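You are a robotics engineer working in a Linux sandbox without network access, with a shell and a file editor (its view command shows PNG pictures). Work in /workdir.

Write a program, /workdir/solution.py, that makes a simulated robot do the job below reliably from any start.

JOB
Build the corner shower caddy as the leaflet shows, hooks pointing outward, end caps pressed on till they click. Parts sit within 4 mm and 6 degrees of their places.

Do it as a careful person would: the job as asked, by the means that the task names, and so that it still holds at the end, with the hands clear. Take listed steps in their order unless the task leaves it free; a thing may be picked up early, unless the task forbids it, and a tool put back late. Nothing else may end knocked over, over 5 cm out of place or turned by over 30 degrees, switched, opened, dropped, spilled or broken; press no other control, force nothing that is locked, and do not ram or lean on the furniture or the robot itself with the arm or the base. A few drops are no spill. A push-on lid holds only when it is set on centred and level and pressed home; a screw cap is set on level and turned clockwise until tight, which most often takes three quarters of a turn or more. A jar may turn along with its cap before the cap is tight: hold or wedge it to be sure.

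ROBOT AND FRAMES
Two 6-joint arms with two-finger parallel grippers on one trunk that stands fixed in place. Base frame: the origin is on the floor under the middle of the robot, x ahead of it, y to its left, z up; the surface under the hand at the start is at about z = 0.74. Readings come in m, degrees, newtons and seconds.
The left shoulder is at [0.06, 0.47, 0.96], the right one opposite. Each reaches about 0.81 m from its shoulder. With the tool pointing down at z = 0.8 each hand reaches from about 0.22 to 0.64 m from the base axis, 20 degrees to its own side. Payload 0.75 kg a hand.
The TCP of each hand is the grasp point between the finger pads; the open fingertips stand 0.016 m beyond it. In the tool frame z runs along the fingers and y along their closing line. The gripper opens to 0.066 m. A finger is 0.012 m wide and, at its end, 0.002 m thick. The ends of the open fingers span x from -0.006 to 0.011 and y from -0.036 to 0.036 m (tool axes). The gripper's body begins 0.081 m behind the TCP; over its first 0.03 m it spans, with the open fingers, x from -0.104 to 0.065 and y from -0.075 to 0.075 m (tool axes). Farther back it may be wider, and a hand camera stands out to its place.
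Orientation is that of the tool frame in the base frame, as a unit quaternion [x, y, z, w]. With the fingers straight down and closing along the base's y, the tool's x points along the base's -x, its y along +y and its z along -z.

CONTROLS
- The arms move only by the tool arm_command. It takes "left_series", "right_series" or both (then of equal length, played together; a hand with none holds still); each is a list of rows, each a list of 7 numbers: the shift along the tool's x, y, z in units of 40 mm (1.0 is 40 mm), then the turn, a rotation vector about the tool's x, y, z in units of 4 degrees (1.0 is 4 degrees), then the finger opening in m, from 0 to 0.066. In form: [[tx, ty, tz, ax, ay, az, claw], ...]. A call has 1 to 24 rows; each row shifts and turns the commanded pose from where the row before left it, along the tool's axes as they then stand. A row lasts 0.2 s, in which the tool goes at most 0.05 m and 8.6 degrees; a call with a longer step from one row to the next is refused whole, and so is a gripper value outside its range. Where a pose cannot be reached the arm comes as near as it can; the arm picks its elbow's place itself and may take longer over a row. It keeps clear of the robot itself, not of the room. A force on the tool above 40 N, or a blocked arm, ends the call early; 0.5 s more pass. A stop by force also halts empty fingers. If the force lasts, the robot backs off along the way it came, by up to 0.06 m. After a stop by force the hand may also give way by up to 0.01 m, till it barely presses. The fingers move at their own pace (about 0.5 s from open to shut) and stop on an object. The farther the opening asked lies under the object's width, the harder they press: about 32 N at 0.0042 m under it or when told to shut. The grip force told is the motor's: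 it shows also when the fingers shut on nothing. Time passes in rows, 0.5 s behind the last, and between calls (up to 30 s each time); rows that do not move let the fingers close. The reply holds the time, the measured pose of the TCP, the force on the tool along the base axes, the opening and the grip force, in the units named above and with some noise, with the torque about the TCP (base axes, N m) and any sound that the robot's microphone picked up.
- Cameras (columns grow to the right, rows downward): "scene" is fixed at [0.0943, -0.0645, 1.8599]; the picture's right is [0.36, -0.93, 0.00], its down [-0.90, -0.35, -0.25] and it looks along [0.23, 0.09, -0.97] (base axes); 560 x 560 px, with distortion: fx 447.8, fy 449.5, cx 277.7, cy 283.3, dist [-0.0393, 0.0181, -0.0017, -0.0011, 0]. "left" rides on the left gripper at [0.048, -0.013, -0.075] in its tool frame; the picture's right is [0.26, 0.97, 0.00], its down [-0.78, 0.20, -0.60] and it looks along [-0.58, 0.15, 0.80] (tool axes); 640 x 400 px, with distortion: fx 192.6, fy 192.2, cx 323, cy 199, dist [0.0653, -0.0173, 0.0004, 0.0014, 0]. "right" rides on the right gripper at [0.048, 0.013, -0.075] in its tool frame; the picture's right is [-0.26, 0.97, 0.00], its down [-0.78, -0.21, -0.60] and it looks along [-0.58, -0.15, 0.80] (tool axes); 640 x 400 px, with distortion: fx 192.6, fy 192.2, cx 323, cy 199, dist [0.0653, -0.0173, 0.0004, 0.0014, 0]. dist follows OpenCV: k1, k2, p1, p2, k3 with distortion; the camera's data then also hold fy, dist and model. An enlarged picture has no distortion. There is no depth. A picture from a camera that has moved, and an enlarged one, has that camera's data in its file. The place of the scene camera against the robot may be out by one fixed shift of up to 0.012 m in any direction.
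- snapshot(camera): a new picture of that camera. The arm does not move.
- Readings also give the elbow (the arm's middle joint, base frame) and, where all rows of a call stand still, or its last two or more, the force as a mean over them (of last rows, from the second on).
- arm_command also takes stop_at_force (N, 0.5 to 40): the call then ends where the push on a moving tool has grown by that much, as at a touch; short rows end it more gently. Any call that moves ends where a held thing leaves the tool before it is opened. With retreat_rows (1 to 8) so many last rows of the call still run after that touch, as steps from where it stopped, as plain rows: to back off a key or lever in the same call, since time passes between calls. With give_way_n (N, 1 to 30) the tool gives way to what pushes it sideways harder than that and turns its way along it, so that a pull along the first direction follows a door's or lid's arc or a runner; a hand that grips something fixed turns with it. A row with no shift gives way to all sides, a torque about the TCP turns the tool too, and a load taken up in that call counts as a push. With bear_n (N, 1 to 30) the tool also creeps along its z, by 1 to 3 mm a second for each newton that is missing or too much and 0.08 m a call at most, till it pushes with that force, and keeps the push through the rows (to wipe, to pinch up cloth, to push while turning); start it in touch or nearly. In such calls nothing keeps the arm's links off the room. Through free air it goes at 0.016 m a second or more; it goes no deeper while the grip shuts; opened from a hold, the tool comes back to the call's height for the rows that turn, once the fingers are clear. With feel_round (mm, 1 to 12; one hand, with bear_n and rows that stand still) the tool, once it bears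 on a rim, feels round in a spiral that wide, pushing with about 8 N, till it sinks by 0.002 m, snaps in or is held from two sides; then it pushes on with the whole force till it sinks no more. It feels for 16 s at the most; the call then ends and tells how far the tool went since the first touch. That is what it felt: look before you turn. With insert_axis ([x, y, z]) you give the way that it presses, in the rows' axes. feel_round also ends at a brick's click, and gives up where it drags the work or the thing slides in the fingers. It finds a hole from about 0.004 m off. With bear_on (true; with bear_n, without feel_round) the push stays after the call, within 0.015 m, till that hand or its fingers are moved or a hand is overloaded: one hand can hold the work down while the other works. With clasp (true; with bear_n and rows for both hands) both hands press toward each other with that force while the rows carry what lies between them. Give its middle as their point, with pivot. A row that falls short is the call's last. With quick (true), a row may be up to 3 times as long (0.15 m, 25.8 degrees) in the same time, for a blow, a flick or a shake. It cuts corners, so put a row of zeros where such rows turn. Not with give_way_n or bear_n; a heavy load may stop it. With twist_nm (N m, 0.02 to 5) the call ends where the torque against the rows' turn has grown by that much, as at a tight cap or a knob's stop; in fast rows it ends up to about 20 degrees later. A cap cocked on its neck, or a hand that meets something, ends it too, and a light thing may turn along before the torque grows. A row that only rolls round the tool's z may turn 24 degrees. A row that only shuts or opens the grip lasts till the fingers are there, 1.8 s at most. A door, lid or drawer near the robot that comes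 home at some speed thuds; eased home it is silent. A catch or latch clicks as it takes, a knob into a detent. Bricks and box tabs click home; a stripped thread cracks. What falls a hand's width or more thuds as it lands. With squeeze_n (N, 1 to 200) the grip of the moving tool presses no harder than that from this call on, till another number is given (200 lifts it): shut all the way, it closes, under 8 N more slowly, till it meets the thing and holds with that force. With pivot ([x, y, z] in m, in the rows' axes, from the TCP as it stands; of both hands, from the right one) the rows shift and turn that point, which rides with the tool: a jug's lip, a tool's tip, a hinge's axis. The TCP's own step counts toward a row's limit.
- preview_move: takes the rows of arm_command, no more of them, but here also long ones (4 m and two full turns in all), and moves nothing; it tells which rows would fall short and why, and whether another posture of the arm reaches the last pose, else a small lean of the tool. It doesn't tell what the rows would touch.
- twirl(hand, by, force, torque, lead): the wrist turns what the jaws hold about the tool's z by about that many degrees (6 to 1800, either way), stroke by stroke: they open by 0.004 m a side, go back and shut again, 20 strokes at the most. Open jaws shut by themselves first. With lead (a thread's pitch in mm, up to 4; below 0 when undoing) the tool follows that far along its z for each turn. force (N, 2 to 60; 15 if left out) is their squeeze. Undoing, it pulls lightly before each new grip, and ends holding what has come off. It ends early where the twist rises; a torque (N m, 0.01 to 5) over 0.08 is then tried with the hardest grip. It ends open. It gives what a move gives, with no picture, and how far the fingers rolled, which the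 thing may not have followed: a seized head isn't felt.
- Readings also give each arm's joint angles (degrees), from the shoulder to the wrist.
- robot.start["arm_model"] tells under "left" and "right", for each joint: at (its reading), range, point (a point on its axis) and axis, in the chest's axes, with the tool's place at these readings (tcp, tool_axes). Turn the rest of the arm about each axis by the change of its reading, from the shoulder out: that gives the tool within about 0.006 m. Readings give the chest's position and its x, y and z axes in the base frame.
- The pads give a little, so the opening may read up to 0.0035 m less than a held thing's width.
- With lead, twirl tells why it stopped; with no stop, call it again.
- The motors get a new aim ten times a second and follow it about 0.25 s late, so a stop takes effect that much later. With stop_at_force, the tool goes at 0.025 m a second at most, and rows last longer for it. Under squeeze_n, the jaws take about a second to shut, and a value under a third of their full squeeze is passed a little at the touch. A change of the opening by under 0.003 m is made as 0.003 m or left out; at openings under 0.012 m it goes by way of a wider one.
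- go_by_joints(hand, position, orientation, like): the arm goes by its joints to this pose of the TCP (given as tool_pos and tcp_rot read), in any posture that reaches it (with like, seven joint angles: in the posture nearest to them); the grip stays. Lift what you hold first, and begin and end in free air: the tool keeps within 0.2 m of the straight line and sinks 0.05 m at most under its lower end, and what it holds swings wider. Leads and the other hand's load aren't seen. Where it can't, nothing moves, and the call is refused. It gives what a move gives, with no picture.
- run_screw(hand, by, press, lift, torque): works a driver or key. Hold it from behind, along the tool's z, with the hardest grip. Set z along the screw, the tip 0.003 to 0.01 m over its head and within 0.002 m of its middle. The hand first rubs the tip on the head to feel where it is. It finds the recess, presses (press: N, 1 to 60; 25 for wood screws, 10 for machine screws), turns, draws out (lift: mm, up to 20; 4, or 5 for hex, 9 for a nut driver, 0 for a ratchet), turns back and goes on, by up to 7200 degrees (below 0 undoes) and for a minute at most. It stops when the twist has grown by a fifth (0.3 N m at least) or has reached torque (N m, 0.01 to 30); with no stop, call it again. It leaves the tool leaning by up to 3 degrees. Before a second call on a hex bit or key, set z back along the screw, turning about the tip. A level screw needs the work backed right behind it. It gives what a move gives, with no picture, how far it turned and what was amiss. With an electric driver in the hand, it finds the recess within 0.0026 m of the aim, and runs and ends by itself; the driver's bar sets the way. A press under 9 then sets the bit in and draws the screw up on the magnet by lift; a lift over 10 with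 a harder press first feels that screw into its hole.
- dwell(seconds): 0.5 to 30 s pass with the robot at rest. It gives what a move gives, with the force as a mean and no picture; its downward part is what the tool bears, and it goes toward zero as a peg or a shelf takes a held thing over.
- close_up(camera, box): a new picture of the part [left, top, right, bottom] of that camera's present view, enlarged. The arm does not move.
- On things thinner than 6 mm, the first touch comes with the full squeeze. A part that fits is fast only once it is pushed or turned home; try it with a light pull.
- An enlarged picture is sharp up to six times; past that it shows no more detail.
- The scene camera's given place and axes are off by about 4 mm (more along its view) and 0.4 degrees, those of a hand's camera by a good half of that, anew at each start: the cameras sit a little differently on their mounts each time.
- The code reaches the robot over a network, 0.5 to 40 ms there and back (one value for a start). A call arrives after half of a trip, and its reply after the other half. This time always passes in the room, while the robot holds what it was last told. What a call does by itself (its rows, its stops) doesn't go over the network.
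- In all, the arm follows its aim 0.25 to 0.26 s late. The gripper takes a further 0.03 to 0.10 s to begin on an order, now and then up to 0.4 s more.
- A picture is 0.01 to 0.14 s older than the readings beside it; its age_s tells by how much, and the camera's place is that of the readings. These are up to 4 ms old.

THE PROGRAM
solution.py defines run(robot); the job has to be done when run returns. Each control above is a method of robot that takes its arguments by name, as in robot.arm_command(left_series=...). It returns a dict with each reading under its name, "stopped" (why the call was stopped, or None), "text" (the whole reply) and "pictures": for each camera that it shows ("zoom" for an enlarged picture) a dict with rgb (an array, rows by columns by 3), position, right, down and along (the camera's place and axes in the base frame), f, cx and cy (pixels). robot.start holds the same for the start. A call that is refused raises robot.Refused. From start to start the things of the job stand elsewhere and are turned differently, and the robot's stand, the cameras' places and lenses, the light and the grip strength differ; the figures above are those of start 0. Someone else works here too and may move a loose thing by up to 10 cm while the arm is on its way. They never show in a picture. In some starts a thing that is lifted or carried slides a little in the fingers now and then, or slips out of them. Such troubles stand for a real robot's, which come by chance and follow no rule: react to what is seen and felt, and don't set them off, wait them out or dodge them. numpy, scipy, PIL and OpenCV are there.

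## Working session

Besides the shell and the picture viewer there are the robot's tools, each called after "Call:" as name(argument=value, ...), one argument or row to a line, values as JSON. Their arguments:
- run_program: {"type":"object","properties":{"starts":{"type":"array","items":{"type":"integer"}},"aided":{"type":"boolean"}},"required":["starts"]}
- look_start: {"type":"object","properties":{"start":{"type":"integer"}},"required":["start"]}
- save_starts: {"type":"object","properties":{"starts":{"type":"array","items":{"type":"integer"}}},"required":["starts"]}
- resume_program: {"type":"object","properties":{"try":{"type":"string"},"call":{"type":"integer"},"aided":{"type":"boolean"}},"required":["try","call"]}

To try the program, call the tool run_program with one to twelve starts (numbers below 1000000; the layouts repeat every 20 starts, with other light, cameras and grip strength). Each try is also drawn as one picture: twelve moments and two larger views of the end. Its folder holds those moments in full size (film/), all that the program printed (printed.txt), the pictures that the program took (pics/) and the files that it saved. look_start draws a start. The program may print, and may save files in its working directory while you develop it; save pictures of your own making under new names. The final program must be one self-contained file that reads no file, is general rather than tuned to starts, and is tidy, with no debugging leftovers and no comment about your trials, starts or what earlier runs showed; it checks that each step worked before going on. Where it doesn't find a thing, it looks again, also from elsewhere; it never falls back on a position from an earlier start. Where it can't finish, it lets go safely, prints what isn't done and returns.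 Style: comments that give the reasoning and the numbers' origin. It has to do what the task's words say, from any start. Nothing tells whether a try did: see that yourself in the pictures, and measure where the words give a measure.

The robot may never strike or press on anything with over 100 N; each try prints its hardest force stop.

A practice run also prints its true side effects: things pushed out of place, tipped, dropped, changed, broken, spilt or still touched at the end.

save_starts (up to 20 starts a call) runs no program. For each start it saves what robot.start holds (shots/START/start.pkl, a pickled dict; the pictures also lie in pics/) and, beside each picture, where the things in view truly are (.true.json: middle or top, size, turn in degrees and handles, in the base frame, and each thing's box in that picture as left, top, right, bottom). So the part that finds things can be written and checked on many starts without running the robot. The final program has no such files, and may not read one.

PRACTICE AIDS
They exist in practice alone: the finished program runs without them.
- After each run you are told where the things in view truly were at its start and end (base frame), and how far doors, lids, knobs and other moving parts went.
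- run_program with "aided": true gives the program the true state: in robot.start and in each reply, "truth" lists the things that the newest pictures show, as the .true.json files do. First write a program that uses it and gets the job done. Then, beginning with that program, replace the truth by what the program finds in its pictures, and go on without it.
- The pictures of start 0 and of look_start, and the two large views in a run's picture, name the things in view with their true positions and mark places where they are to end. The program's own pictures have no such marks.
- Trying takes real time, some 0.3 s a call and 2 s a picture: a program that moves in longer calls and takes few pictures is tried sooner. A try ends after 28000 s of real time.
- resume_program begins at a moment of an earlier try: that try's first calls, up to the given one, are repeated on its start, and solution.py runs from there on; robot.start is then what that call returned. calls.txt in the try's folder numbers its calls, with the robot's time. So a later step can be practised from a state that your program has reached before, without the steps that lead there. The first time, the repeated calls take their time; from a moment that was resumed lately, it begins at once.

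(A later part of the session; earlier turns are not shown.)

```bash
cd /workdir && wc -l dev/s*.py && cat dev/s1_geom.py dev/s2_parts.py
```

```text
   185 dev/s1_geom.py
   142 dev/s2_parts.py
   354 dev/s3_vision.py
   184 dev/s4_arm.py
   567 dev/s5_world.py
   614 dev/s6_task.py
    24 dev/seq.py
    11 dev/slips.py
  2081 total
import cv2
import numpy as np
from scipy.spatial import ConvexHull, cKDTree
from scipy.spatial.transform import Rotation

MM = 0.001
DEG = np.pi / 180
TABLE_Z = 0.74
UP = np.array([0.0, 0.0, 1.0])


# ---------------------------------------------------------------------------
# Poses: 4 x 4 matrices, in metres
# ---------------------------------------------------------------------------

def pose(position=(0, 0, 0), rotation=None):
    T = np.eye(4)
    T[:3, 3] = position
    if rotation is not None:
        T[:3, :3] = rotation
    return T


def shift(x=0.0, y=0.0, z=0.0):
    """A translation given in millimetres."""
    return pose(np.array([x, y, z]) * MM)


def lifted(T, millimetres):
    return shift(z=millimetres) @ T


def turn(axis, degrees):
    return pose(rotation=cv2.Rodrigues(np.eye(3)["xyz".index(axis)] * degrees * DEG)[0])


def inv(T):
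    return pose(-T[:3, :3].T @ T[:3, 3], T[:3, :3].T)


def apply(T, points):
    return np.asarray(points) @ T[:3, :3].T + T[:3, 3]


def from_vector(d):
    """The pose for a shift d[:3] and a rotation vector d[3:]."""
    return pose(d[:3], cv2.Rodrigues(np.array(d[3:], float))[0])


def to_vector(T):
    return np.r_[T[:3, 3], Rotation.from_matrix(T[:3, :3]).as_rotvec()]


def between(A, B, fraction):
    """Straight line and shortest turn from pose A to pose B."""
    return A @ from_vector(to_vector(inv(A) @ B) * fraction)


def unit(v):
    v = np.asarray(v, float)
    return v / np.maximum(np.linalg.norm(v, axis=-1, keepdims=True), 1e-12)


def length(v):
    return np.linalg.norm(v, axis=-1)


def crossing(a, b, c, d):
    """The gap between the lines through a, b and through c, d, and the point midway across it."""
    s, t = np.linalg.lstsq(np.c_[b - a, c - d], c - a, rcond=None)[0]
    one, two = a + s * (b - a), c + t * (d - c)
    return length(two - one), (one + two) / 2


def yaw_of(T):
    """Turn about the vertical in degrees, whatever the lean."""
    return np.arctan2(T[1, 0] - T[0, 1], T[0, 0] + T[1, 1]) / DEG


def tilt_of(T):
    return np.arccos(np.clip(T[2, 2], -1, 1)) / DEG


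def flat(T):
    """The same place and heading, standing on the table."""
    return pose((T[0, 3], T[1, 3], TABLE_Z)) @ turn("z", yaw_of(T))


def wrap(degrees, period=360.0):
    return (degrees + period / 2) % period - period / 2


def spread(xy, z, tilt, yaw):
    """Standard deviations of a pose, given in millimetres and degrees."""
    return np.array([xy * MM, xy * MM, z * MM, tilt * DEG, tilt * DEG, yaw * DEG])


# ---------------------------------------------------------------------------
# Shapes: every solid is a stack of rings joined by quads, in millimetres
# ---------------------------------------------------------------------------

class Solid:
    """Rings run anticlockwise, and follow each other up the outside and down the inside."""

    CREASE = np.cos(35 * DEG)  # faces that meet more sharply than this show a line

    def __init__(self, rings, colour, at=np.eye(4)):
        rings = np.asarray(rings, float)
        n, k = rings.shape[:2]
        self.colour = colour
        self.vertices = apply(at, rings.reshape(-1, 3) * MM)
        corner = np.arange(n * k).reshape(n, k)
        beside = np.roll(corner, -1, 1)
        self.quads = np.stack([corner[:-1], beside[:-1], beside[1:], corner[1:]], -1).reshape(-1, 4)
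        if np.linalg.det(at) < 0:
            self.quads = self.quads[:, ::-1]
        a, b, c, d = self.vertices[self.quads].transpose(1, 0, 2)
        self.normals = unit(np.cross(c - a, d - b))
        self.offsets = np.sum(self.normals * (a + b + c + d) / 4, 1)
        face = corner[:-1]
        round_faces = np.stack([np.r_[face[:1], face], np.r_[face, face[-1:]]], -1)
        upward_faces = np.stack([face, np.roll(face, 1, 1)], -1)
        self.edge_faces = np.r_[round_faces.reshape(-1, 2), upward_faces.reshape(-1, 2)]
        self.edges = np.r_[np.stack([corner, beside], -1).reshape(-1, 2),
                           np.stack([corner[:-1], corner[1:]], -1).reshape(-1, 2)]
        one, two = self.edge_faces.T
        self.crease = (one == two) | (np.sum(self.normals[one] * self.normals[two], 1) < self.CREASE)
        # Points a millimetre apart on every edge; a view picks those that it sees as lines.
        start, end = self.vertices[self.edges].transpose(1, 0, 2)
        count = np.ceil(length(end - start) / MM - 1e-6).astype(int)
        self.point_edge = np.repeat(np.arange(len(count)), count)
        rank = np.arange(count.sum()) - np.repeat(np.cumsum(count) - count, count)
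        self.steps = (end - start)[self.point_edge] / count[self.point_edge, None]
        self.points = start[self.point_edge] + self.steps * (rank[:, None] + 0.5)


def surface(solids, step):
    """Points about a step (mm) apart all over the solids, to reckon clearances with."""
    points = []
    for solid in solids:
        for a, b, c, d in solid.vertices[solid.quads]:
            u, v = (np.linspace(0, 1, 2 + int(max(length(one), length(two)) / (step * MM)))
                    for one, two in ((b - a, c - d), (d - a, c - b)))
            u, v = u[:, None, None], v[:, None]
            points.append(((a + u * (b - a)) * (1 - v) + (d + u * (c - d)) * v).reshape(-1, 3))
    points = np.concatenate(points)
    return points[np.unique(np.round(points / (0.7 * step * MM)), axis=0, return_index=True)[1]]


def level(outline, z):
    return np.c_[outline, np.full(len(outline), z)]


def hub(ring):
    """The ring drawn together to its middle, which closes a solid."""
    return np.tile(np.mean(ring, 0), (len(ring), 1))


def closed(rings):
    return [hub(rings[0]), *rings, hub(rings[-1])]


def lathe(profile, sides=28):
    angle = np.arange(sides) * 2 * np.pi / sides
    return [level(r * np.c_[np.cos(angle), np.sin(angle)], z) for r, z in profile]


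def oblong(x, y, radius=0.0, steps=4):
    """Outline of a rectangle with rounded corners."""
    points = []
    for quarter, (sx, sy) in enumerate([(1, 1), (-1, 1), (-1, -1), (1, -1)]):
        angle = (quarter + np.linspace(0, 1, steps + 1)) * np.pi / 2
        points.append(np.c_[sx * (x / 2 - radius) + radius * np.cos(angle),
                            sy * (y / 2 - radius) + radius * np.sin(angle)])
    return np.concatenate(points)


def block(xs, ys, zs, radius=0.0, steps=2):
    """Rings of a box between the given limits, with all edges rounded."""
    steps = steps if radius else 0
    angle = np.linspace(0, np.pi / 2, steps + 1)
    inset, rise = radius * (1 - np.sin(angle)), radius * (1 - np.cos(angle))
    profile = [*zip(inset, zs[0] + rise), *zip(inset[::-1], zs[1] - rise[::-1])]
    return closed([level(oblong(np.ptp(xs) - 2 * d, np.ptp(ys) - 2 * d, radius - d, steps)
                         + [np.mean(xs), np.mean(ys)], z) for d, z in profile])


# ---------------------------------------------------------------------------
# The kit. Sizes are in millimetres, measured from enlarged pictures of the parts.
# Each part's origin is in the middle of its underside and its z points up.
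# ---------------------------------------------------------------------------

TABLE_COLOUR = (140, 126, 100)
STEEL = (170, 165, 150)  # mirrors its surroundings, so its tone is never relied on
GREY, SLATE, BLACK, WHITE = (92, 96, 98), (66, 66, 66), (32, 32, 32), (180, 180, 175)
TEAL, BLUE, YELLOW = (35, 130, 122), (36, 70, 150), (195, 150, 18)
PINK, ORANGE, WOOD = (185, 118, 135), (190, 90, 22), (140, 102, 62)

# A tray is a quarter circle of 180 mm radius; its corner lies on +y, its arc towards -y.
TRAY_RADIUS, TRAY_CORNER, TRAY_WALL, TRAY_HEIGHT, TRAY_FLOOR = 180.2, 90.0, 3.1, 20.0, 4.0
POSTS = [(0.0, 67.1), (-102.5, -35.5), (102.5, -35.5)]
BASE_FEET, PAD_TOP, PEG_TOP, BUSH_TOP = 2.0, 10.0, 26.0, 8.0
LONG_LEG, SHORT_LEG, SPIGOT = 100.0, 70.0, 24.0
DRIP_SEAT_Y, SOAP_SEAT_Y, POT_SEAT_Y = -30.0, -43.0, 19.0
SOCKETS = [shift(0, TRAY_CORNER) @ turn("z", a) @ shift(0, -188, TRAY_HEIGHT) for a in (-17, 17)]
HOOK_PIN, PAN_FLOOR, GRID_HEIGHT = 14.6, 2.0, 25.0
RACK_PLACES = [shift(x, 0, 10) for x in range(-125, 126, 50)]
BOARD_HOOKS = [shift(x, 35, 48.4) @ turn("x", 2) for x in (-30, 30)]
BOARD_CAPS = [shift(x, -34.3, 10) for x in (-46.7, 0, 46.7)]


def tray_outline(inset, radius):
    """The quarter circle, drawn in by inset, with its three corners rounded."""
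    angle = np.linspace(-135, -45, 13) * DEG
    corners = np.r_[[[0, 0]], TRAY_RADIUS * np.c_[np.cos(angle), np.sin(angle)]]
    normals = unit(np.roll(corners, -1, 0) - corners)[:, ::-1] * [1, -1]
    points = []
    for corner, before, after in zip(corners, np.roll(normals, 1, 0), normals):
        mitre = (before + after) / (1 + before @ after)
        if before @ after > 0.5:
            points.append([corner - inset * mitre])
        else:
            arc = np.arctan2(before[1], before[0]) + np.linspace(0, np.arccos(before @ after), 5)
            points.append(corner - (inset + radius) * mitre + radius * np.c_[np.cos(arc), np.sin(arc)])
    return np.concatenate(points) + [0, TRAY_CORNER]


def tray(colour, z=0.0):
    outer, inner = tray_outline(0, 8.2), tray_outline(TRAY_WALL, 5)
    return Solid(closed([level(outer, 0), level(outer, TRAY_HEIGHT), level(inner, TRAY_HEIGHT),
                         level(inner, TRAY_FLOOR)]), colour, shift(z=z))


def pan_seat(pan_length, colour, at):
    """A 6 mm high frame that leaves 0.6 mm round a pan."""
    outer, inner = oblong(pan_length + 9.2, 65.2, 0.3), oblong(pan_length + 1.2, 57.2, 7.3)
    return Solid([level(outer, 0), level(outer, 6), level(inner, 6), level(inner, 0)], colour, at)


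def base_solids():
    floor = BASE_FEET + TRAY_FLOOR
    peg = lathe([(12.5, floor), (12.5, PAD_TOP - 0.3), (6, PAD_TOP), (6, PEG_TOP - 1.5), (4.5, PEG_TOP),
                 (0, PEG_TOP)])
    return [tray(GREY, BASE_FEET), pan_seat(110, GREY, shift(0, DRIP_SEAT_Y, floor)),
            *(Solid(peg, GREY, shift(x, y)) for x, y in POSTS)]


def shelf_solids(colour):
    bush = lathe([(12.4, TRAY_FLOOR), (12.4, BUSH_TOP - 0.4), (6.45, BUSH_TOP - 0.4), (6.45, 0)])
    slot = level(oblong(2.8, 33.8, steps=0) + [0, -145.1], TRAY_FLOOR + 0.05)
    return [tray(colour), *(Solid(bush, colour, shift(x, y)) for x, y in POSTS),
            *(Solid([slot, hub(slot)], BLACK, shift(0, TRAY_CORNER) @ turn("z", a)) for a in range(-28, 29, 7))]


def hook_shelf_solids():
    outer, bore = oblong(16, 16.5, steps=0) + [0, 0.75], oblong(8.8, 8.8, steps=0)
    socket = [level(outer, -16.5), level(outer, -0.7), level(bore, -0.7), level(bore, -16.5)]
    return shelf_solids(TEAL) + [Solid(socket, TEAL, at) for at in SOCKETS]


def soap_shelf_solids():
    ring = lathe([(27.4, 0), (27.4, 6.3), (24.4, 6.3), (24.4, 0)])
    return shelf_solids(WHITE) + [pan_seat(85, WHITE, shift(0, SOAP_SEAT_Y, TRAY_FLOOR)),
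                                  Solid(ring, WHITE, shift(0, POT_SEAT_Y, TRAY_FLOOR))]


def leg_solids(height):
    top = height + SPIGOT
    return [Solid(lathe([(0, 0), (10, 0), (10, height - 0.6), (9.4, height), (0, height)]), STEEL),
            Solid(lathe([(5.95, height), (5.95, top - 1.5), (4.5, top), (0, top)]), SLATE)]


def pan_solids(pan_length, height, colour):
    profile = [(4, 0), (1.9, 0.9), (1, 3), (0, height), (2, height), (3, 6), (3.5, 4), (5, 2.5), (7, PAN_FLOOR)]
    return [Solid(closed([level(oblong(pan_length - 2 * d, 56 - 2 * d, 8.7 - d), z) for d, z in profile]), colour)]


def hook_solids():
    """The hook's origin is where its pin meets its head; the hook itself points to -y."""
    boxes = [((-7, 7), (-16, 6), (0, 12), 1.9), ((-5, 5), (-15.8, -11.2), (-33.5, 1), 1.1),
             ((-5, 5), (-33.7, -11.2), (-33.5, -29.4), 1.1), ((-5, 5), (-33.7, -29.1), (-33.5, -16.7), 1.1),
             ((-4, 4), (-4, 4), (-HOOK_PIN, 1), 1.0)]
    return [Solid(block(*box), ORANGE) for box in boxes]


def cap_solids():
    angle = np.arange(-15, 91, 15) * DEG
    knob = zip(10.95 * np.cos(angle), 22.7 + 10.5 * np.sin(angle))
    return [Solid(lathe([(0, 0), (10, 0), (9.55, 13.5), *knob]), BLACK)]


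def grid_solids():
    fins = [block((x, x + 3.85), (-22.9, 22.9), (7.8, GRID_HEIGHT))[1:] for x in np.linspace(-35, 31.15, 8)]
    return [Solid(rings, WHITE) for rings in [block((-35, 35), (-22.9, 22.9), (0, 7.8)), *fins]]


def pot_solids():
    return [Solid(lathe([(0, 0), (22.6, 0), (26, 70), (24, 70), (20.6, 3), (0, 3)], 40), YELLOW)]


def soap_solids():
    return [Solid(block((-31, 31), (-20, 20), (0, 20), 6, 4), PINK)]


def rack_solids():
    return [Solid(block((-145.8, 145.8), (-24.1, 24.1), (0, 10), 1), WOOD)]


def board_solids():
    posts = [block((x - 8.3, x + 8.3), (26.5, 43), (10, 48)) for x in (-30, 30)]
    return [Solid(rings, WOOD) for rings in [block((-71, 71), (-52.3, 52.3), (0, 10), 1), *posts]]


# Sections of a finger in tool axes: z, its limits in x, and its limits outward from the opening.
FINGER = [(-81, -15.8, 19.1, 6.5, 25.3), (-60.7, -17.3, 20.6, 7.0, 25.1), (-57, -23.7, 26.1, 6.5, 25.1),
          (-52, -24.1, 29.6, 6.1, 24.0), (-47, -22.9, 26.3, 5.9, 24.0), (-40.1, -20.4, 19.9, 5.2, 24.0),
          (-27, -15.7, 17.2, 3.95, 20.0), (-10, -9.8, 13.9, 2.3, 12.65), (14.8, -0.9, 9.1, -0.1, 1.5)]
# The rest of the hand as boxes: slide rail, motor, camera, and the bracket opposite the camera.
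HAND_BOXES = [((-26, 26), (-76, 76), (-112, -79)), ((-30, 30), (-24, 24), (-215, -112)),
              ((26, 66), (-28, 28), (-100, -70)), ((-108, -30), (-27, 27), (-150, -95))]
HAND = [Solid(block(*box), BLACK) for box in HAND_BOXES]
PINCH = shift(3, 0, 10)  # where things are taken: the fingertips end 6 mm farther on and 7 mm to each side


def finger_solids(opening):
    rings = closed([level([(x1, y1), (x0, y1), (x0, y0), (x1, y0)], z) for z, x0, x1, y0, y1 in FINGER])
    return [Solid(rings, BLACK, np.diag([1.0, side, 1, 1]) @ shift(0, opening / 2)) for side in (1, -1)]
```

```bash
cd /workdir && cat dev/s3_vision.py
```

```text
# ---------------------------------------------------------------------------
# Vision: the edges of the known shapes are fitted to the edges in the pictures
# ---------------------------------------------------------------------------

# Colours are compared as differences of logarithms, which takes out a camera's gain and
# cast. The rows give brightness and two hues; hue counts double, as shadows leave it alone.
OPPONENT = np.array([[0.33, 0.34, 0.33], [0.8, -0.8, 0.0], [0.45, 0.45, -0.9]], np.float32)
DARK_FLOOR = 22.0  # grey levels added before the logarithm, so that grain in the dark stays small
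NEAREST = 0.008    # m in front of a lens


def tone(rgb):
    return np.log(np.asarray(rgb, np.float32) + DARK_FLOOR) @ OPPONENT.T


class Body:
    """Something with a pose. It rides on a parent (None: the room) near an anchor; how far
    it is off that anchor is a set of unknowns in the estimate."""

    def __init__(self, estimate, solids=(), parent=None, unknowns=6):
        self.estimate, self.solids, self.parent = estimate, solids, parent
        self.anchor, self.basis = np.eye(4), np.eye(6, unknowns)
        self.slot = estimate.enrol(self, unknowns)

    @property
    def offset(self):
        return from_vector(self.basis @ self.estimate.state[self.slot])

    @property
    def T(self):
        return (np.eye(4) if self.parent is None else self.parent.T) @ self.anchor @ self.offset

    @property
    def doubt(self):
        return self.basis @ self.estimate.cov[self.slot, self.slot] @ self.basis.T

    def rides_on(self, other):
        return self is other or (self.parent is not None and self.parent.rides_on(other))

    def put(self, parent, T, sigma):
        """Forget all about this body but that it rides on this parent and is now near T."""
        self.parent, self.anchor = parent, T if parent is None else inv(parent.T) @ T
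        self.fade(0.0, sigma)

    def fade(self, keep, sigma):
        """Keep this share of each unknown, and fill the rest with fresh doubt."""
        keep = np.broadcast_to(keep, len(sigma))
        self.estimate.state[self.slot] *= keep
        self.estimate.cov[self.slot] *= keep[:, None]
        self.estimate.cov[:, self.slot] *= keep
        self.loosen(sigma * np.sqrt(1 - keep ** 2))

    def loosen(self, sigma):
        self.estimate.cov[self.slot, self.slot] += np.diag(sigma ** 2 + 1e-12)


class View:
    """A picture as a pinhole camera would have taken it. It holds good till that camera moves."""

    def __init__(self, picture, camera):
        self.camera = camera
        self.f = float(picture["f"])
        self.centre = np.array([picture["cx"], picture["cy"]], float)
        self.rgb = np.ascontiguousarray(picture["rgb"], np.uint8)
        self.size = np.array(self.rgb.shape[1::-1])
        self.valid = np.ones(self.rgb.shape[:2], bool)
        if picture.get("dist") is not None:
            ideal = np.array([[self.f, 0, self.centre[0]], [0, self.f, self.centre[1]], [0, 0, 1]])
            real = ideal.copy()
            real[1, 1] = picture.get("fy", self.f)
            x, y = cv2.initUndistortRectifyMap(real, np.asarray(picture["dist"], float), None, ideal,
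                                               tuple(map(int, self.size)), cv2.CV_32FC1)
            self.rgb = cv2.remap(self.rgb, x, y, cv2.INTER_CUBIC, borderMode=cv2.BORDER_REPLICATE)
            self.valid = (x > 1) & (y > 1) & (x < self.size[0] - 2) & (y < self.size[1] - 2)
        self.cache = {}

    @property
    def T(self):
        return self.camera.T

    def pixels(self, points):
        """Pixels of points given in the camera's axes."""
        return points[..., :2] / np.maximum(points[..., 2:], 1e-4) * self.f + self.centre

    def inside(self, pixels):
        ok = np.all((pixels > 2) & (pixels < self.size - 3), -1)
        index = np.where(ok[..., None], pixels, 0).astype(int)
        return ok & self.valid[index[..., 1], index[..., 0]]

    def slopes(self, blur):
        """The blurred picture, its tone gradients along x and y, and their level in plain areas."""
        if blur not in self.cache:
            soft = cv2.GaussianBlur(self.rgb.astype(np.float32), (0, 0), blur)
            tones = tone(soft)
            gx = cv2.Sobel(tones, -1, 1, 0, scale=1 / 8)
            gy = cv2.Sobel(tones, -1, 0, 1, scale=1 / 8)
            grain = float(np.median(length(gx[::5, ::5])))
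            self.cache[blur] = soft, gx, gy, max(3.5 * grain, 0.014 / blur)
        return self.cache[blur]


def cast(view, bodies, pixels):
    """Depth and expected tone of what lies behind each pixel, and whether that tone is certain."""
    rays = np.c_[(pixels - view.centre) / view.f, np.ones(len(pixels))]
    depth = np.full(len(rays), np.inf)
    colour = np.tile(np.array(TABLE_COLOUR, float), (len(rays), 1))
    certain = np.ones(len(rays), bool)
    to_camera = inv(view.T)
    for body in bodies:
        T = to_camera @ body.T
        eye = inv(T)[:3, 3]
        for solid in body.solids:
            corners = apply(T, solid.vertices)
            if corners[:, 2].max() < NEAREST:
                continue
            chosen = np.arange(len(rays))
            if corners[:, 2].min() > 1e-3:
                box = view.pixels(corners)
                chosen = np.flatnonzero(np.all((pixels > box.min(0)) & (pixels < box.max(0)), 1))
            height = solid.normals @ eye - solid.offsets
            front = np.flatnonzero(height > 1e-9)
            if not len(chosen) or not len(front):
                continue
            # A ray meets a quad if it passes on the inner side of all four of its edges.
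            quads = corners[solid.quads[front]]
            sides = np.cross(np.roll(quads, -1, 1), quads).astype(np.float32)
            some = rays[chosen].astype(np.float32)
            hit = some @ sides[:, 0].T >= 0
            for k in (1, 2, 3):
                hit &= some @ sides[:, k].T >= 0
            ray, face = np.nonzero(hit)
            ray, face = chosen[ray], front[face]
            slant = np.sum((solid.normals[face] @ T[:3, :3].T) * rays[ray], 1)
            distance = height[face] / np.maximum(-slant, 1e-9)
            order = np.argsort(-distance)
            order = order[(distance[order] < depth[ray[order]]) & (distance[order] > NEAREST)]
            ray, face = ray[order], face[order]
            depth[ray] = distance[order]
            # The light comes from above: upright faces are about 0.6 as bright as level ones.
            light = 0.6 + 0.4 * np.clip(solid.normals[face] @ body.T[2, :3], -0.3, 1)
            colour[ray] = light[:, None] * solid.colour
            certain[ray] = solid.colour is not STEEL
    return depth, tone(colour), certain


class Lines:
    """Points on the edges of the wanted bodies that a view should show, with the step in tone
    expected across each. The other bodies only hide them or form their background."""

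    def __init__(self, view, wanted, others=(), spacing=5.0, probe=1.2):
        to_camera = inv(view.T)
        found = [(np.zeros(0, int), np.zeros((0, 3)), np.zeros((0, 3)), np.zeros((0, 2)), np.zeros((0, 2), int))]
        for index, body in enumerate(wanted):
            T = to_camera @ body.T
            eye = inv(T)[:3, 3]
            for number, solid in enumerate(body.solids):
                front = solid.normals @ eye - solid.offsets > 1e-9
                one, two = front[solid.edge_faces.T]
                chosen = np.flatnonzero(((one != two) | (solid.crease & one))[solid.point_edge])
                points = apply(T, solid.points[chosen])
                keep = (points[:, 2] > NEAREST) & view.inside(view.pixels(points))
                if not keep.any():
                    continue
                chosen, points = chosen[keep], points[keep]
                along = view.pixels(points + solid.steps[chosen] @ T[:3, :3].T) - view.pixels(points)
                keep = np.diff(np.floor(np.cumsum(length(along)) / spacing + 0.5), prepend=0) > 0
                found.append((np.full(keep.sum(), index), solid.points[chosen[keep]], points[keep], along[keep],
                              np.c_[np.full(keep.sum(), number), chosen[keep]]))
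        owner, local, points, along, source = map(np.concatenate, zip(*found))
        pixels, normal = view.pixels(points), unit(along[:, ::-1] * [1, -1])
        reach = np.maximum(probe, 0.5 * MM * view.f / points[:, 2:]) * normal
        everything = [*wanted, *(body for body in others if body not in wanted)]
        depth, tones, certain = cast(view, everything, np.r_[pixels, pixels + reach, pixels - reach])
        n = len(pixels)
        step = tones[n:2 * n] - tones[2 * n:]
        # Where two solids merge without a step or a gap there is no line to see.
        gap = np.abs(np.minimum(depth[n:2 * n], 9) - np.minimum(depth[2 * n:], 9)) > 4 * MM
        keep = (depth[:n] > points[:, 2] - 1.2 * MM) & (gap | (length(step) > 0.03))
        self.view, self.wanted = view, list(wanted)
        self.owner, self.local, self.points, self.source = owner[keep], local[keep], points[keep], source[keep]
        self.pixels, self.normal = pixels[keep], normal[keep]
        # A shadow can turn a step in brightness round, so where the hue changes too, that is what counts.
        # Black has no hue to go by.
        bright = np.minimum(tones[n:2 * n, 0], tones[2 * n:, 0])[keep] > tone(BLACK)[0] + 0.05
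        step, certain = step[keep], (certain[n:2 * n] & certain[2 * n:])[keep]
        coloured = certain & bright & (length(step[:, 1:]) > 0.22)
        self.emphasis = np.where(coloured[:, None], [0.25, 1, 1], 1).astype(np.float32)
        self.step, self.signed = unit(step * self.emphasis), certain & (length(step) > 0.2)

    @property
    def scale(self):
        """Pixels to the millimetre."""
        return MM * self.view.f / np.median(self.points[:, 2])

    def strength(self, gradient, grain):
        """0 to 1: how much tone gradients (points by trials by 3) look like the expected edges."""
        gradient = gradient * self.emphasis[:, None]
        size = length(gradient) + 1e-9
        agree = np.einsum("ptc,pc->pt", gradient, self.step) / size
        trust = np.where(self.signed[:, None], np.clip(0.35 + 0.75 * agree, 0.06, 1), 0.6)
        return trust * size ** 2 / (size ** 2 + grain ** 2)

    def measure(self, reach):
        """Look this many pixels to both sides of each point and keep the four best edges."""
        stride = max(1.0, reach / 12)
        soft, _, _, grain = self.view.slopes(0.8 if stride < 1.5 else 1.5)
        half = int(np.ceil(reach / stride)) + 2
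        offsets = np.arange(-half, half + 1) * stride
        where = self.pixels[:, None] + offsets[:, None] * self.normal[:, None]
        sideways = self.normal[:, None, ::-1] * [1.5, -1.5]
        profile = sum(cv2.remap(soft, (where + k * sideways).astype(np.float32), None, cv2.INTER_LINEAR,
                                borderMode=cv2.BORDER_REPLICATE) for k in (-1, 0, 1)) / 3
        tones = tone(profile)
        strength = self.strength((tones[:, 2:] - tones[:, :-2]) / (2 * stride), 0.75 * grain)
        # Peaks are placed on the plain grey levels; logarithms would pull them to the dark side.
        rise = length(profile[:, 2:] - profile[:, :-2])
        before, at, after = rise[:, :-2], rise[:, 1:-1], rise[:, 2:]
        strength = strength[:, 1:-1] * ((at >= before) & (at > after))
        place = offsets[2:-2] + stride * 0.5 * (after - before) / np.maximum(2 * at - before - after, 1e-6)
        best = np.argsort(-strength, 1)[:, :4]
        self.weights = np.take_along_axis(strength, best, 1)
        self.places = np.clip(np.take_along_axis(place, best, 1), -2 * reach, 2 * reach)

    def motion(self, estimate):
        """How each point moves in the picture with each unknown: points by 2 by unknowns."""
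        x, y, z = self.points.T
        camera, one = self.view.T, np.ones(len(z))
        pull = np.stack([np.c_[one, 0 * one, -x / z], np.c_[0 * one, one, -y / z]], 1) @ camera[:3, :3].T
        pull *= self.view.f / z[:, None, None]
        J = np.zeros((len(z), 2, len(estimate.state)))
        for body in estimate.bodies:
            sign = np.array([int(seen.rides_on(body)) for seen in self.wanted]) - self.view.camera.rides_on(body)
            some = np.flatnonzero(sign[self.owner])
            if len(some):
                T = body.T
                force = (pull[some] * sign[self.owner[some], None, None]) @ T[:3, :3]
                lever = apply(inv(T) @ camera, self.points[some])[:, None]
                J[some, :, body.slot] = np.concatenate([force @ body.offset[:3, :3].T,
                                                        np.cross(lever, force)], -1) @ body.basis
        return J

    def score(self, where, blur):
        """Summed edge strength for each of many trial places of the points (points by trials by 2)."""
        _, gx, gy, grain = self.view.slopes(blur)
        gradient = sum(cv2.remap(g, where.astype(np.float32), None, cv2.INTER_NEAREST) * n[:, None, None]
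                       for g, n in zip((gx, gy), self.normal.T.astype(np.float32))) * self.emphasis[:, None]
        # An edge of the wrong sense counts against a trial, so that clutter scores nothing on the whole.
        power = np.einsum("ptc,ptc->pt", gradient, gradient) + 1e-12
        agree = np.einsum("ptc,pc->pt", gradient, self.step.astype(np.float32)) / np.sqrt(power)
        return np.sum(np.where(self.signed[:, None], agree * agree * agree, 0.25) * power / (power + 6 * grain ** 2), 0)

    def support(self):
        """For each wanted body: how many of its points lie on an edge, and how many it has."""
        if not len(self.points):
            return np.zeros((2, len(self.wanted)))
        self.measure(5)
        near = np.abs(self.places) < 1.2 + 0.25 * MM * self.view.f / self.points[:, 2:]
        worth = np.where(self.signed, 1.0, 0.4)
        found = np.any(near & (self.weights > 0.25), 1)
        return np.array([np.bincount(self.owner, w, len(self.wanted)) for w in (worth * found, worth)])


class Estimate:
    """One Kalman filter for the unknowns of all bodies. A sight is (view, wanted bodies, other bodies)."""

    def __init__(self):
        self.bodies, self.state, self.cov = [], np.zeros(0), np.zeros((0, 0))
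        self.random = np.random.default_rng(0)

    def enrol(self, body, unknowns):
        self.bodies.append(body)
        self.state, self.cov = np.pad(self.state, (0, unknowns)), np.pad(self.cov, (0, unknowns))
        return slice(len(self.state) - unknowns, len(self.state))

    def save(self):
        return self.state.copy(), self.cov.copy(), [(body.parent, body.anchor) for body in self.bodies]

    def restore(self, saved):
        self.state, self.cov = saved[0].copy(), saved[1].copy()
        for body, (parent, anchor) in zip(self.bodies, saved[2]):
            body.parent, body.anchor = parent, anchor

    def pin(self, sight, within):
        """Take it that the bodies show within so many millimetres of where the view now has them.
        Whatever error the hand may have, they then share it."""
        lines = Lines(*sight, spacing=8.0)
        if len(lines.points):
            J = lines.motion(self).mean(0) / lines.scale
            gain = self.cov @ J.T
            self.cov -= gain @ np.linalg.solve(J @ gain + within ** 2 * np.eye(2), gain.T)

    def search(self, sights, boldness, farthest):
        """Of many random states that the doubt allows, the one that puts most points on edges.
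        They move the lines by up to about the farthest distance (mm). This brings a fit into reach."""
        lines = [Lines(*sight, spacing=8.0, probe=2.5) for sight in sights]
        lines = [line for line in lines if len(line.points)]
        if not lines:
            return self.state
        values, axes = np.linalg.eigh(self.cov)
        root = axes * np.sqrt(np.maximum(values, 0))
        motions = [line.motion(self) @ root for line in lines]
        # Only the few ways of moving that show most in the pictures are worth trying.
        together = np.concatenate(motions).reshape(-1, len(values))
        effects, ways = (part[..., -6:] for part in np.linalg.eigh(2 * together.T @ together / len(together)))
        effects = np.sqrt(np.maximum(effects, 1e-6))[:, None]
        best, stray = np.zeros((6, 1)), min(boldness * effects.max(), farthest * lines[0].scale)
        for trials in (1500, 600, 300, 300):
            draws = np.repeat(best, trials // best.shape[1], 1)
            draws[:, 1:] += np.minimum(stray / effects, boldness * 0.7) * self.random.standard_normal((6, trials - 1))
            blur = 1.5 if stray < 6 else 2.5 if stray < 18 else 4.5
            scores = -0.1 * np.sum(draws ** 2, 0)
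            for line, motion in zip(lines, motions):
                scores += line.score(line.pixels[:, None] + (motion @ ways @ draws).transpose(0, 2, 1), blur)
            best, stray = draws[:, np.argsort(-scores)[:6]], stray / (3 if stray > 12 else 2)
        return self.state + root @ ways @ best[:, 0]

    def fit(self, sights, reaches, guess=None):
        """Update the estimate so that the edges match, beginning at a guess of the state if there is one.
        Each round looks less far (mm) round the edges."""
        start, update = self.state, None
        self.state = start if guess is None else guess
        for reach in reaches:
            lines = [line for line in (Lines(*sight) for sight in sights) if len(line.points)]
            if not lines:
                break
            spans = [max(3.0, reach * line.scale) for line in lines]
            for line, span in zip(lines, spans):
                line.measure(span)
            spans = np.repeat(spans, [len(line.points) for line in lines])
            places = np.concatenate([line.places for line in lines])
            weights = np.concatenate([line.weights for line in lines])
            # The shapes are good to about 0.15 mm, which counts in enlarged pictures.
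            slack = np.concatenate([0.15 * MM * line.view.f / line.points[:, 2] for line in lines])
            J = np.concatenate([np.einsum("pc,pcu->pu", line.normal, line.motion(self)) for line in lines])
            seen = np.flatnonzero(J.any(0))
            J, prior = J[:, seen], np.linalg.inv(self.cov[np.ix_(seen, seen)])
            step = (self.state - start)[seen]
            places = places + (J @ step)[:, None]
            for narrowing in np.geomspace(2, 6, 12):
                # Each point is drawn to the edges near it, the nearer and the more alike the harder.
                variance = (np.maximum(spans / narrowing, 0.6) ** 2 + slack ** 2)[:, None]
                share = weights * np.exp(-0.5 * (places - (J @ step)[:, None]) ** 2 / variance)
                share /= share.sum(1, keepdims=True) + 0.15
                # Neighbouring points err alike, so about six of them count as one.
                share /= 6 * variance
                H = prior + J.T @ (J * share.sum(1, keepdims=True))
                step = np.linalg.solve(H, J.T @ np.sum(share * places, 1))
            gain = self.cov[:, seen] @ prior
            self.state = start + gain @ step
            update = gain @ (self.cov[np.ix_(seen, seen)] - np.linalg.inv(H)) @ gain.T
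        if update is not None:
            self.cov -= (update + update.T) / 2
```

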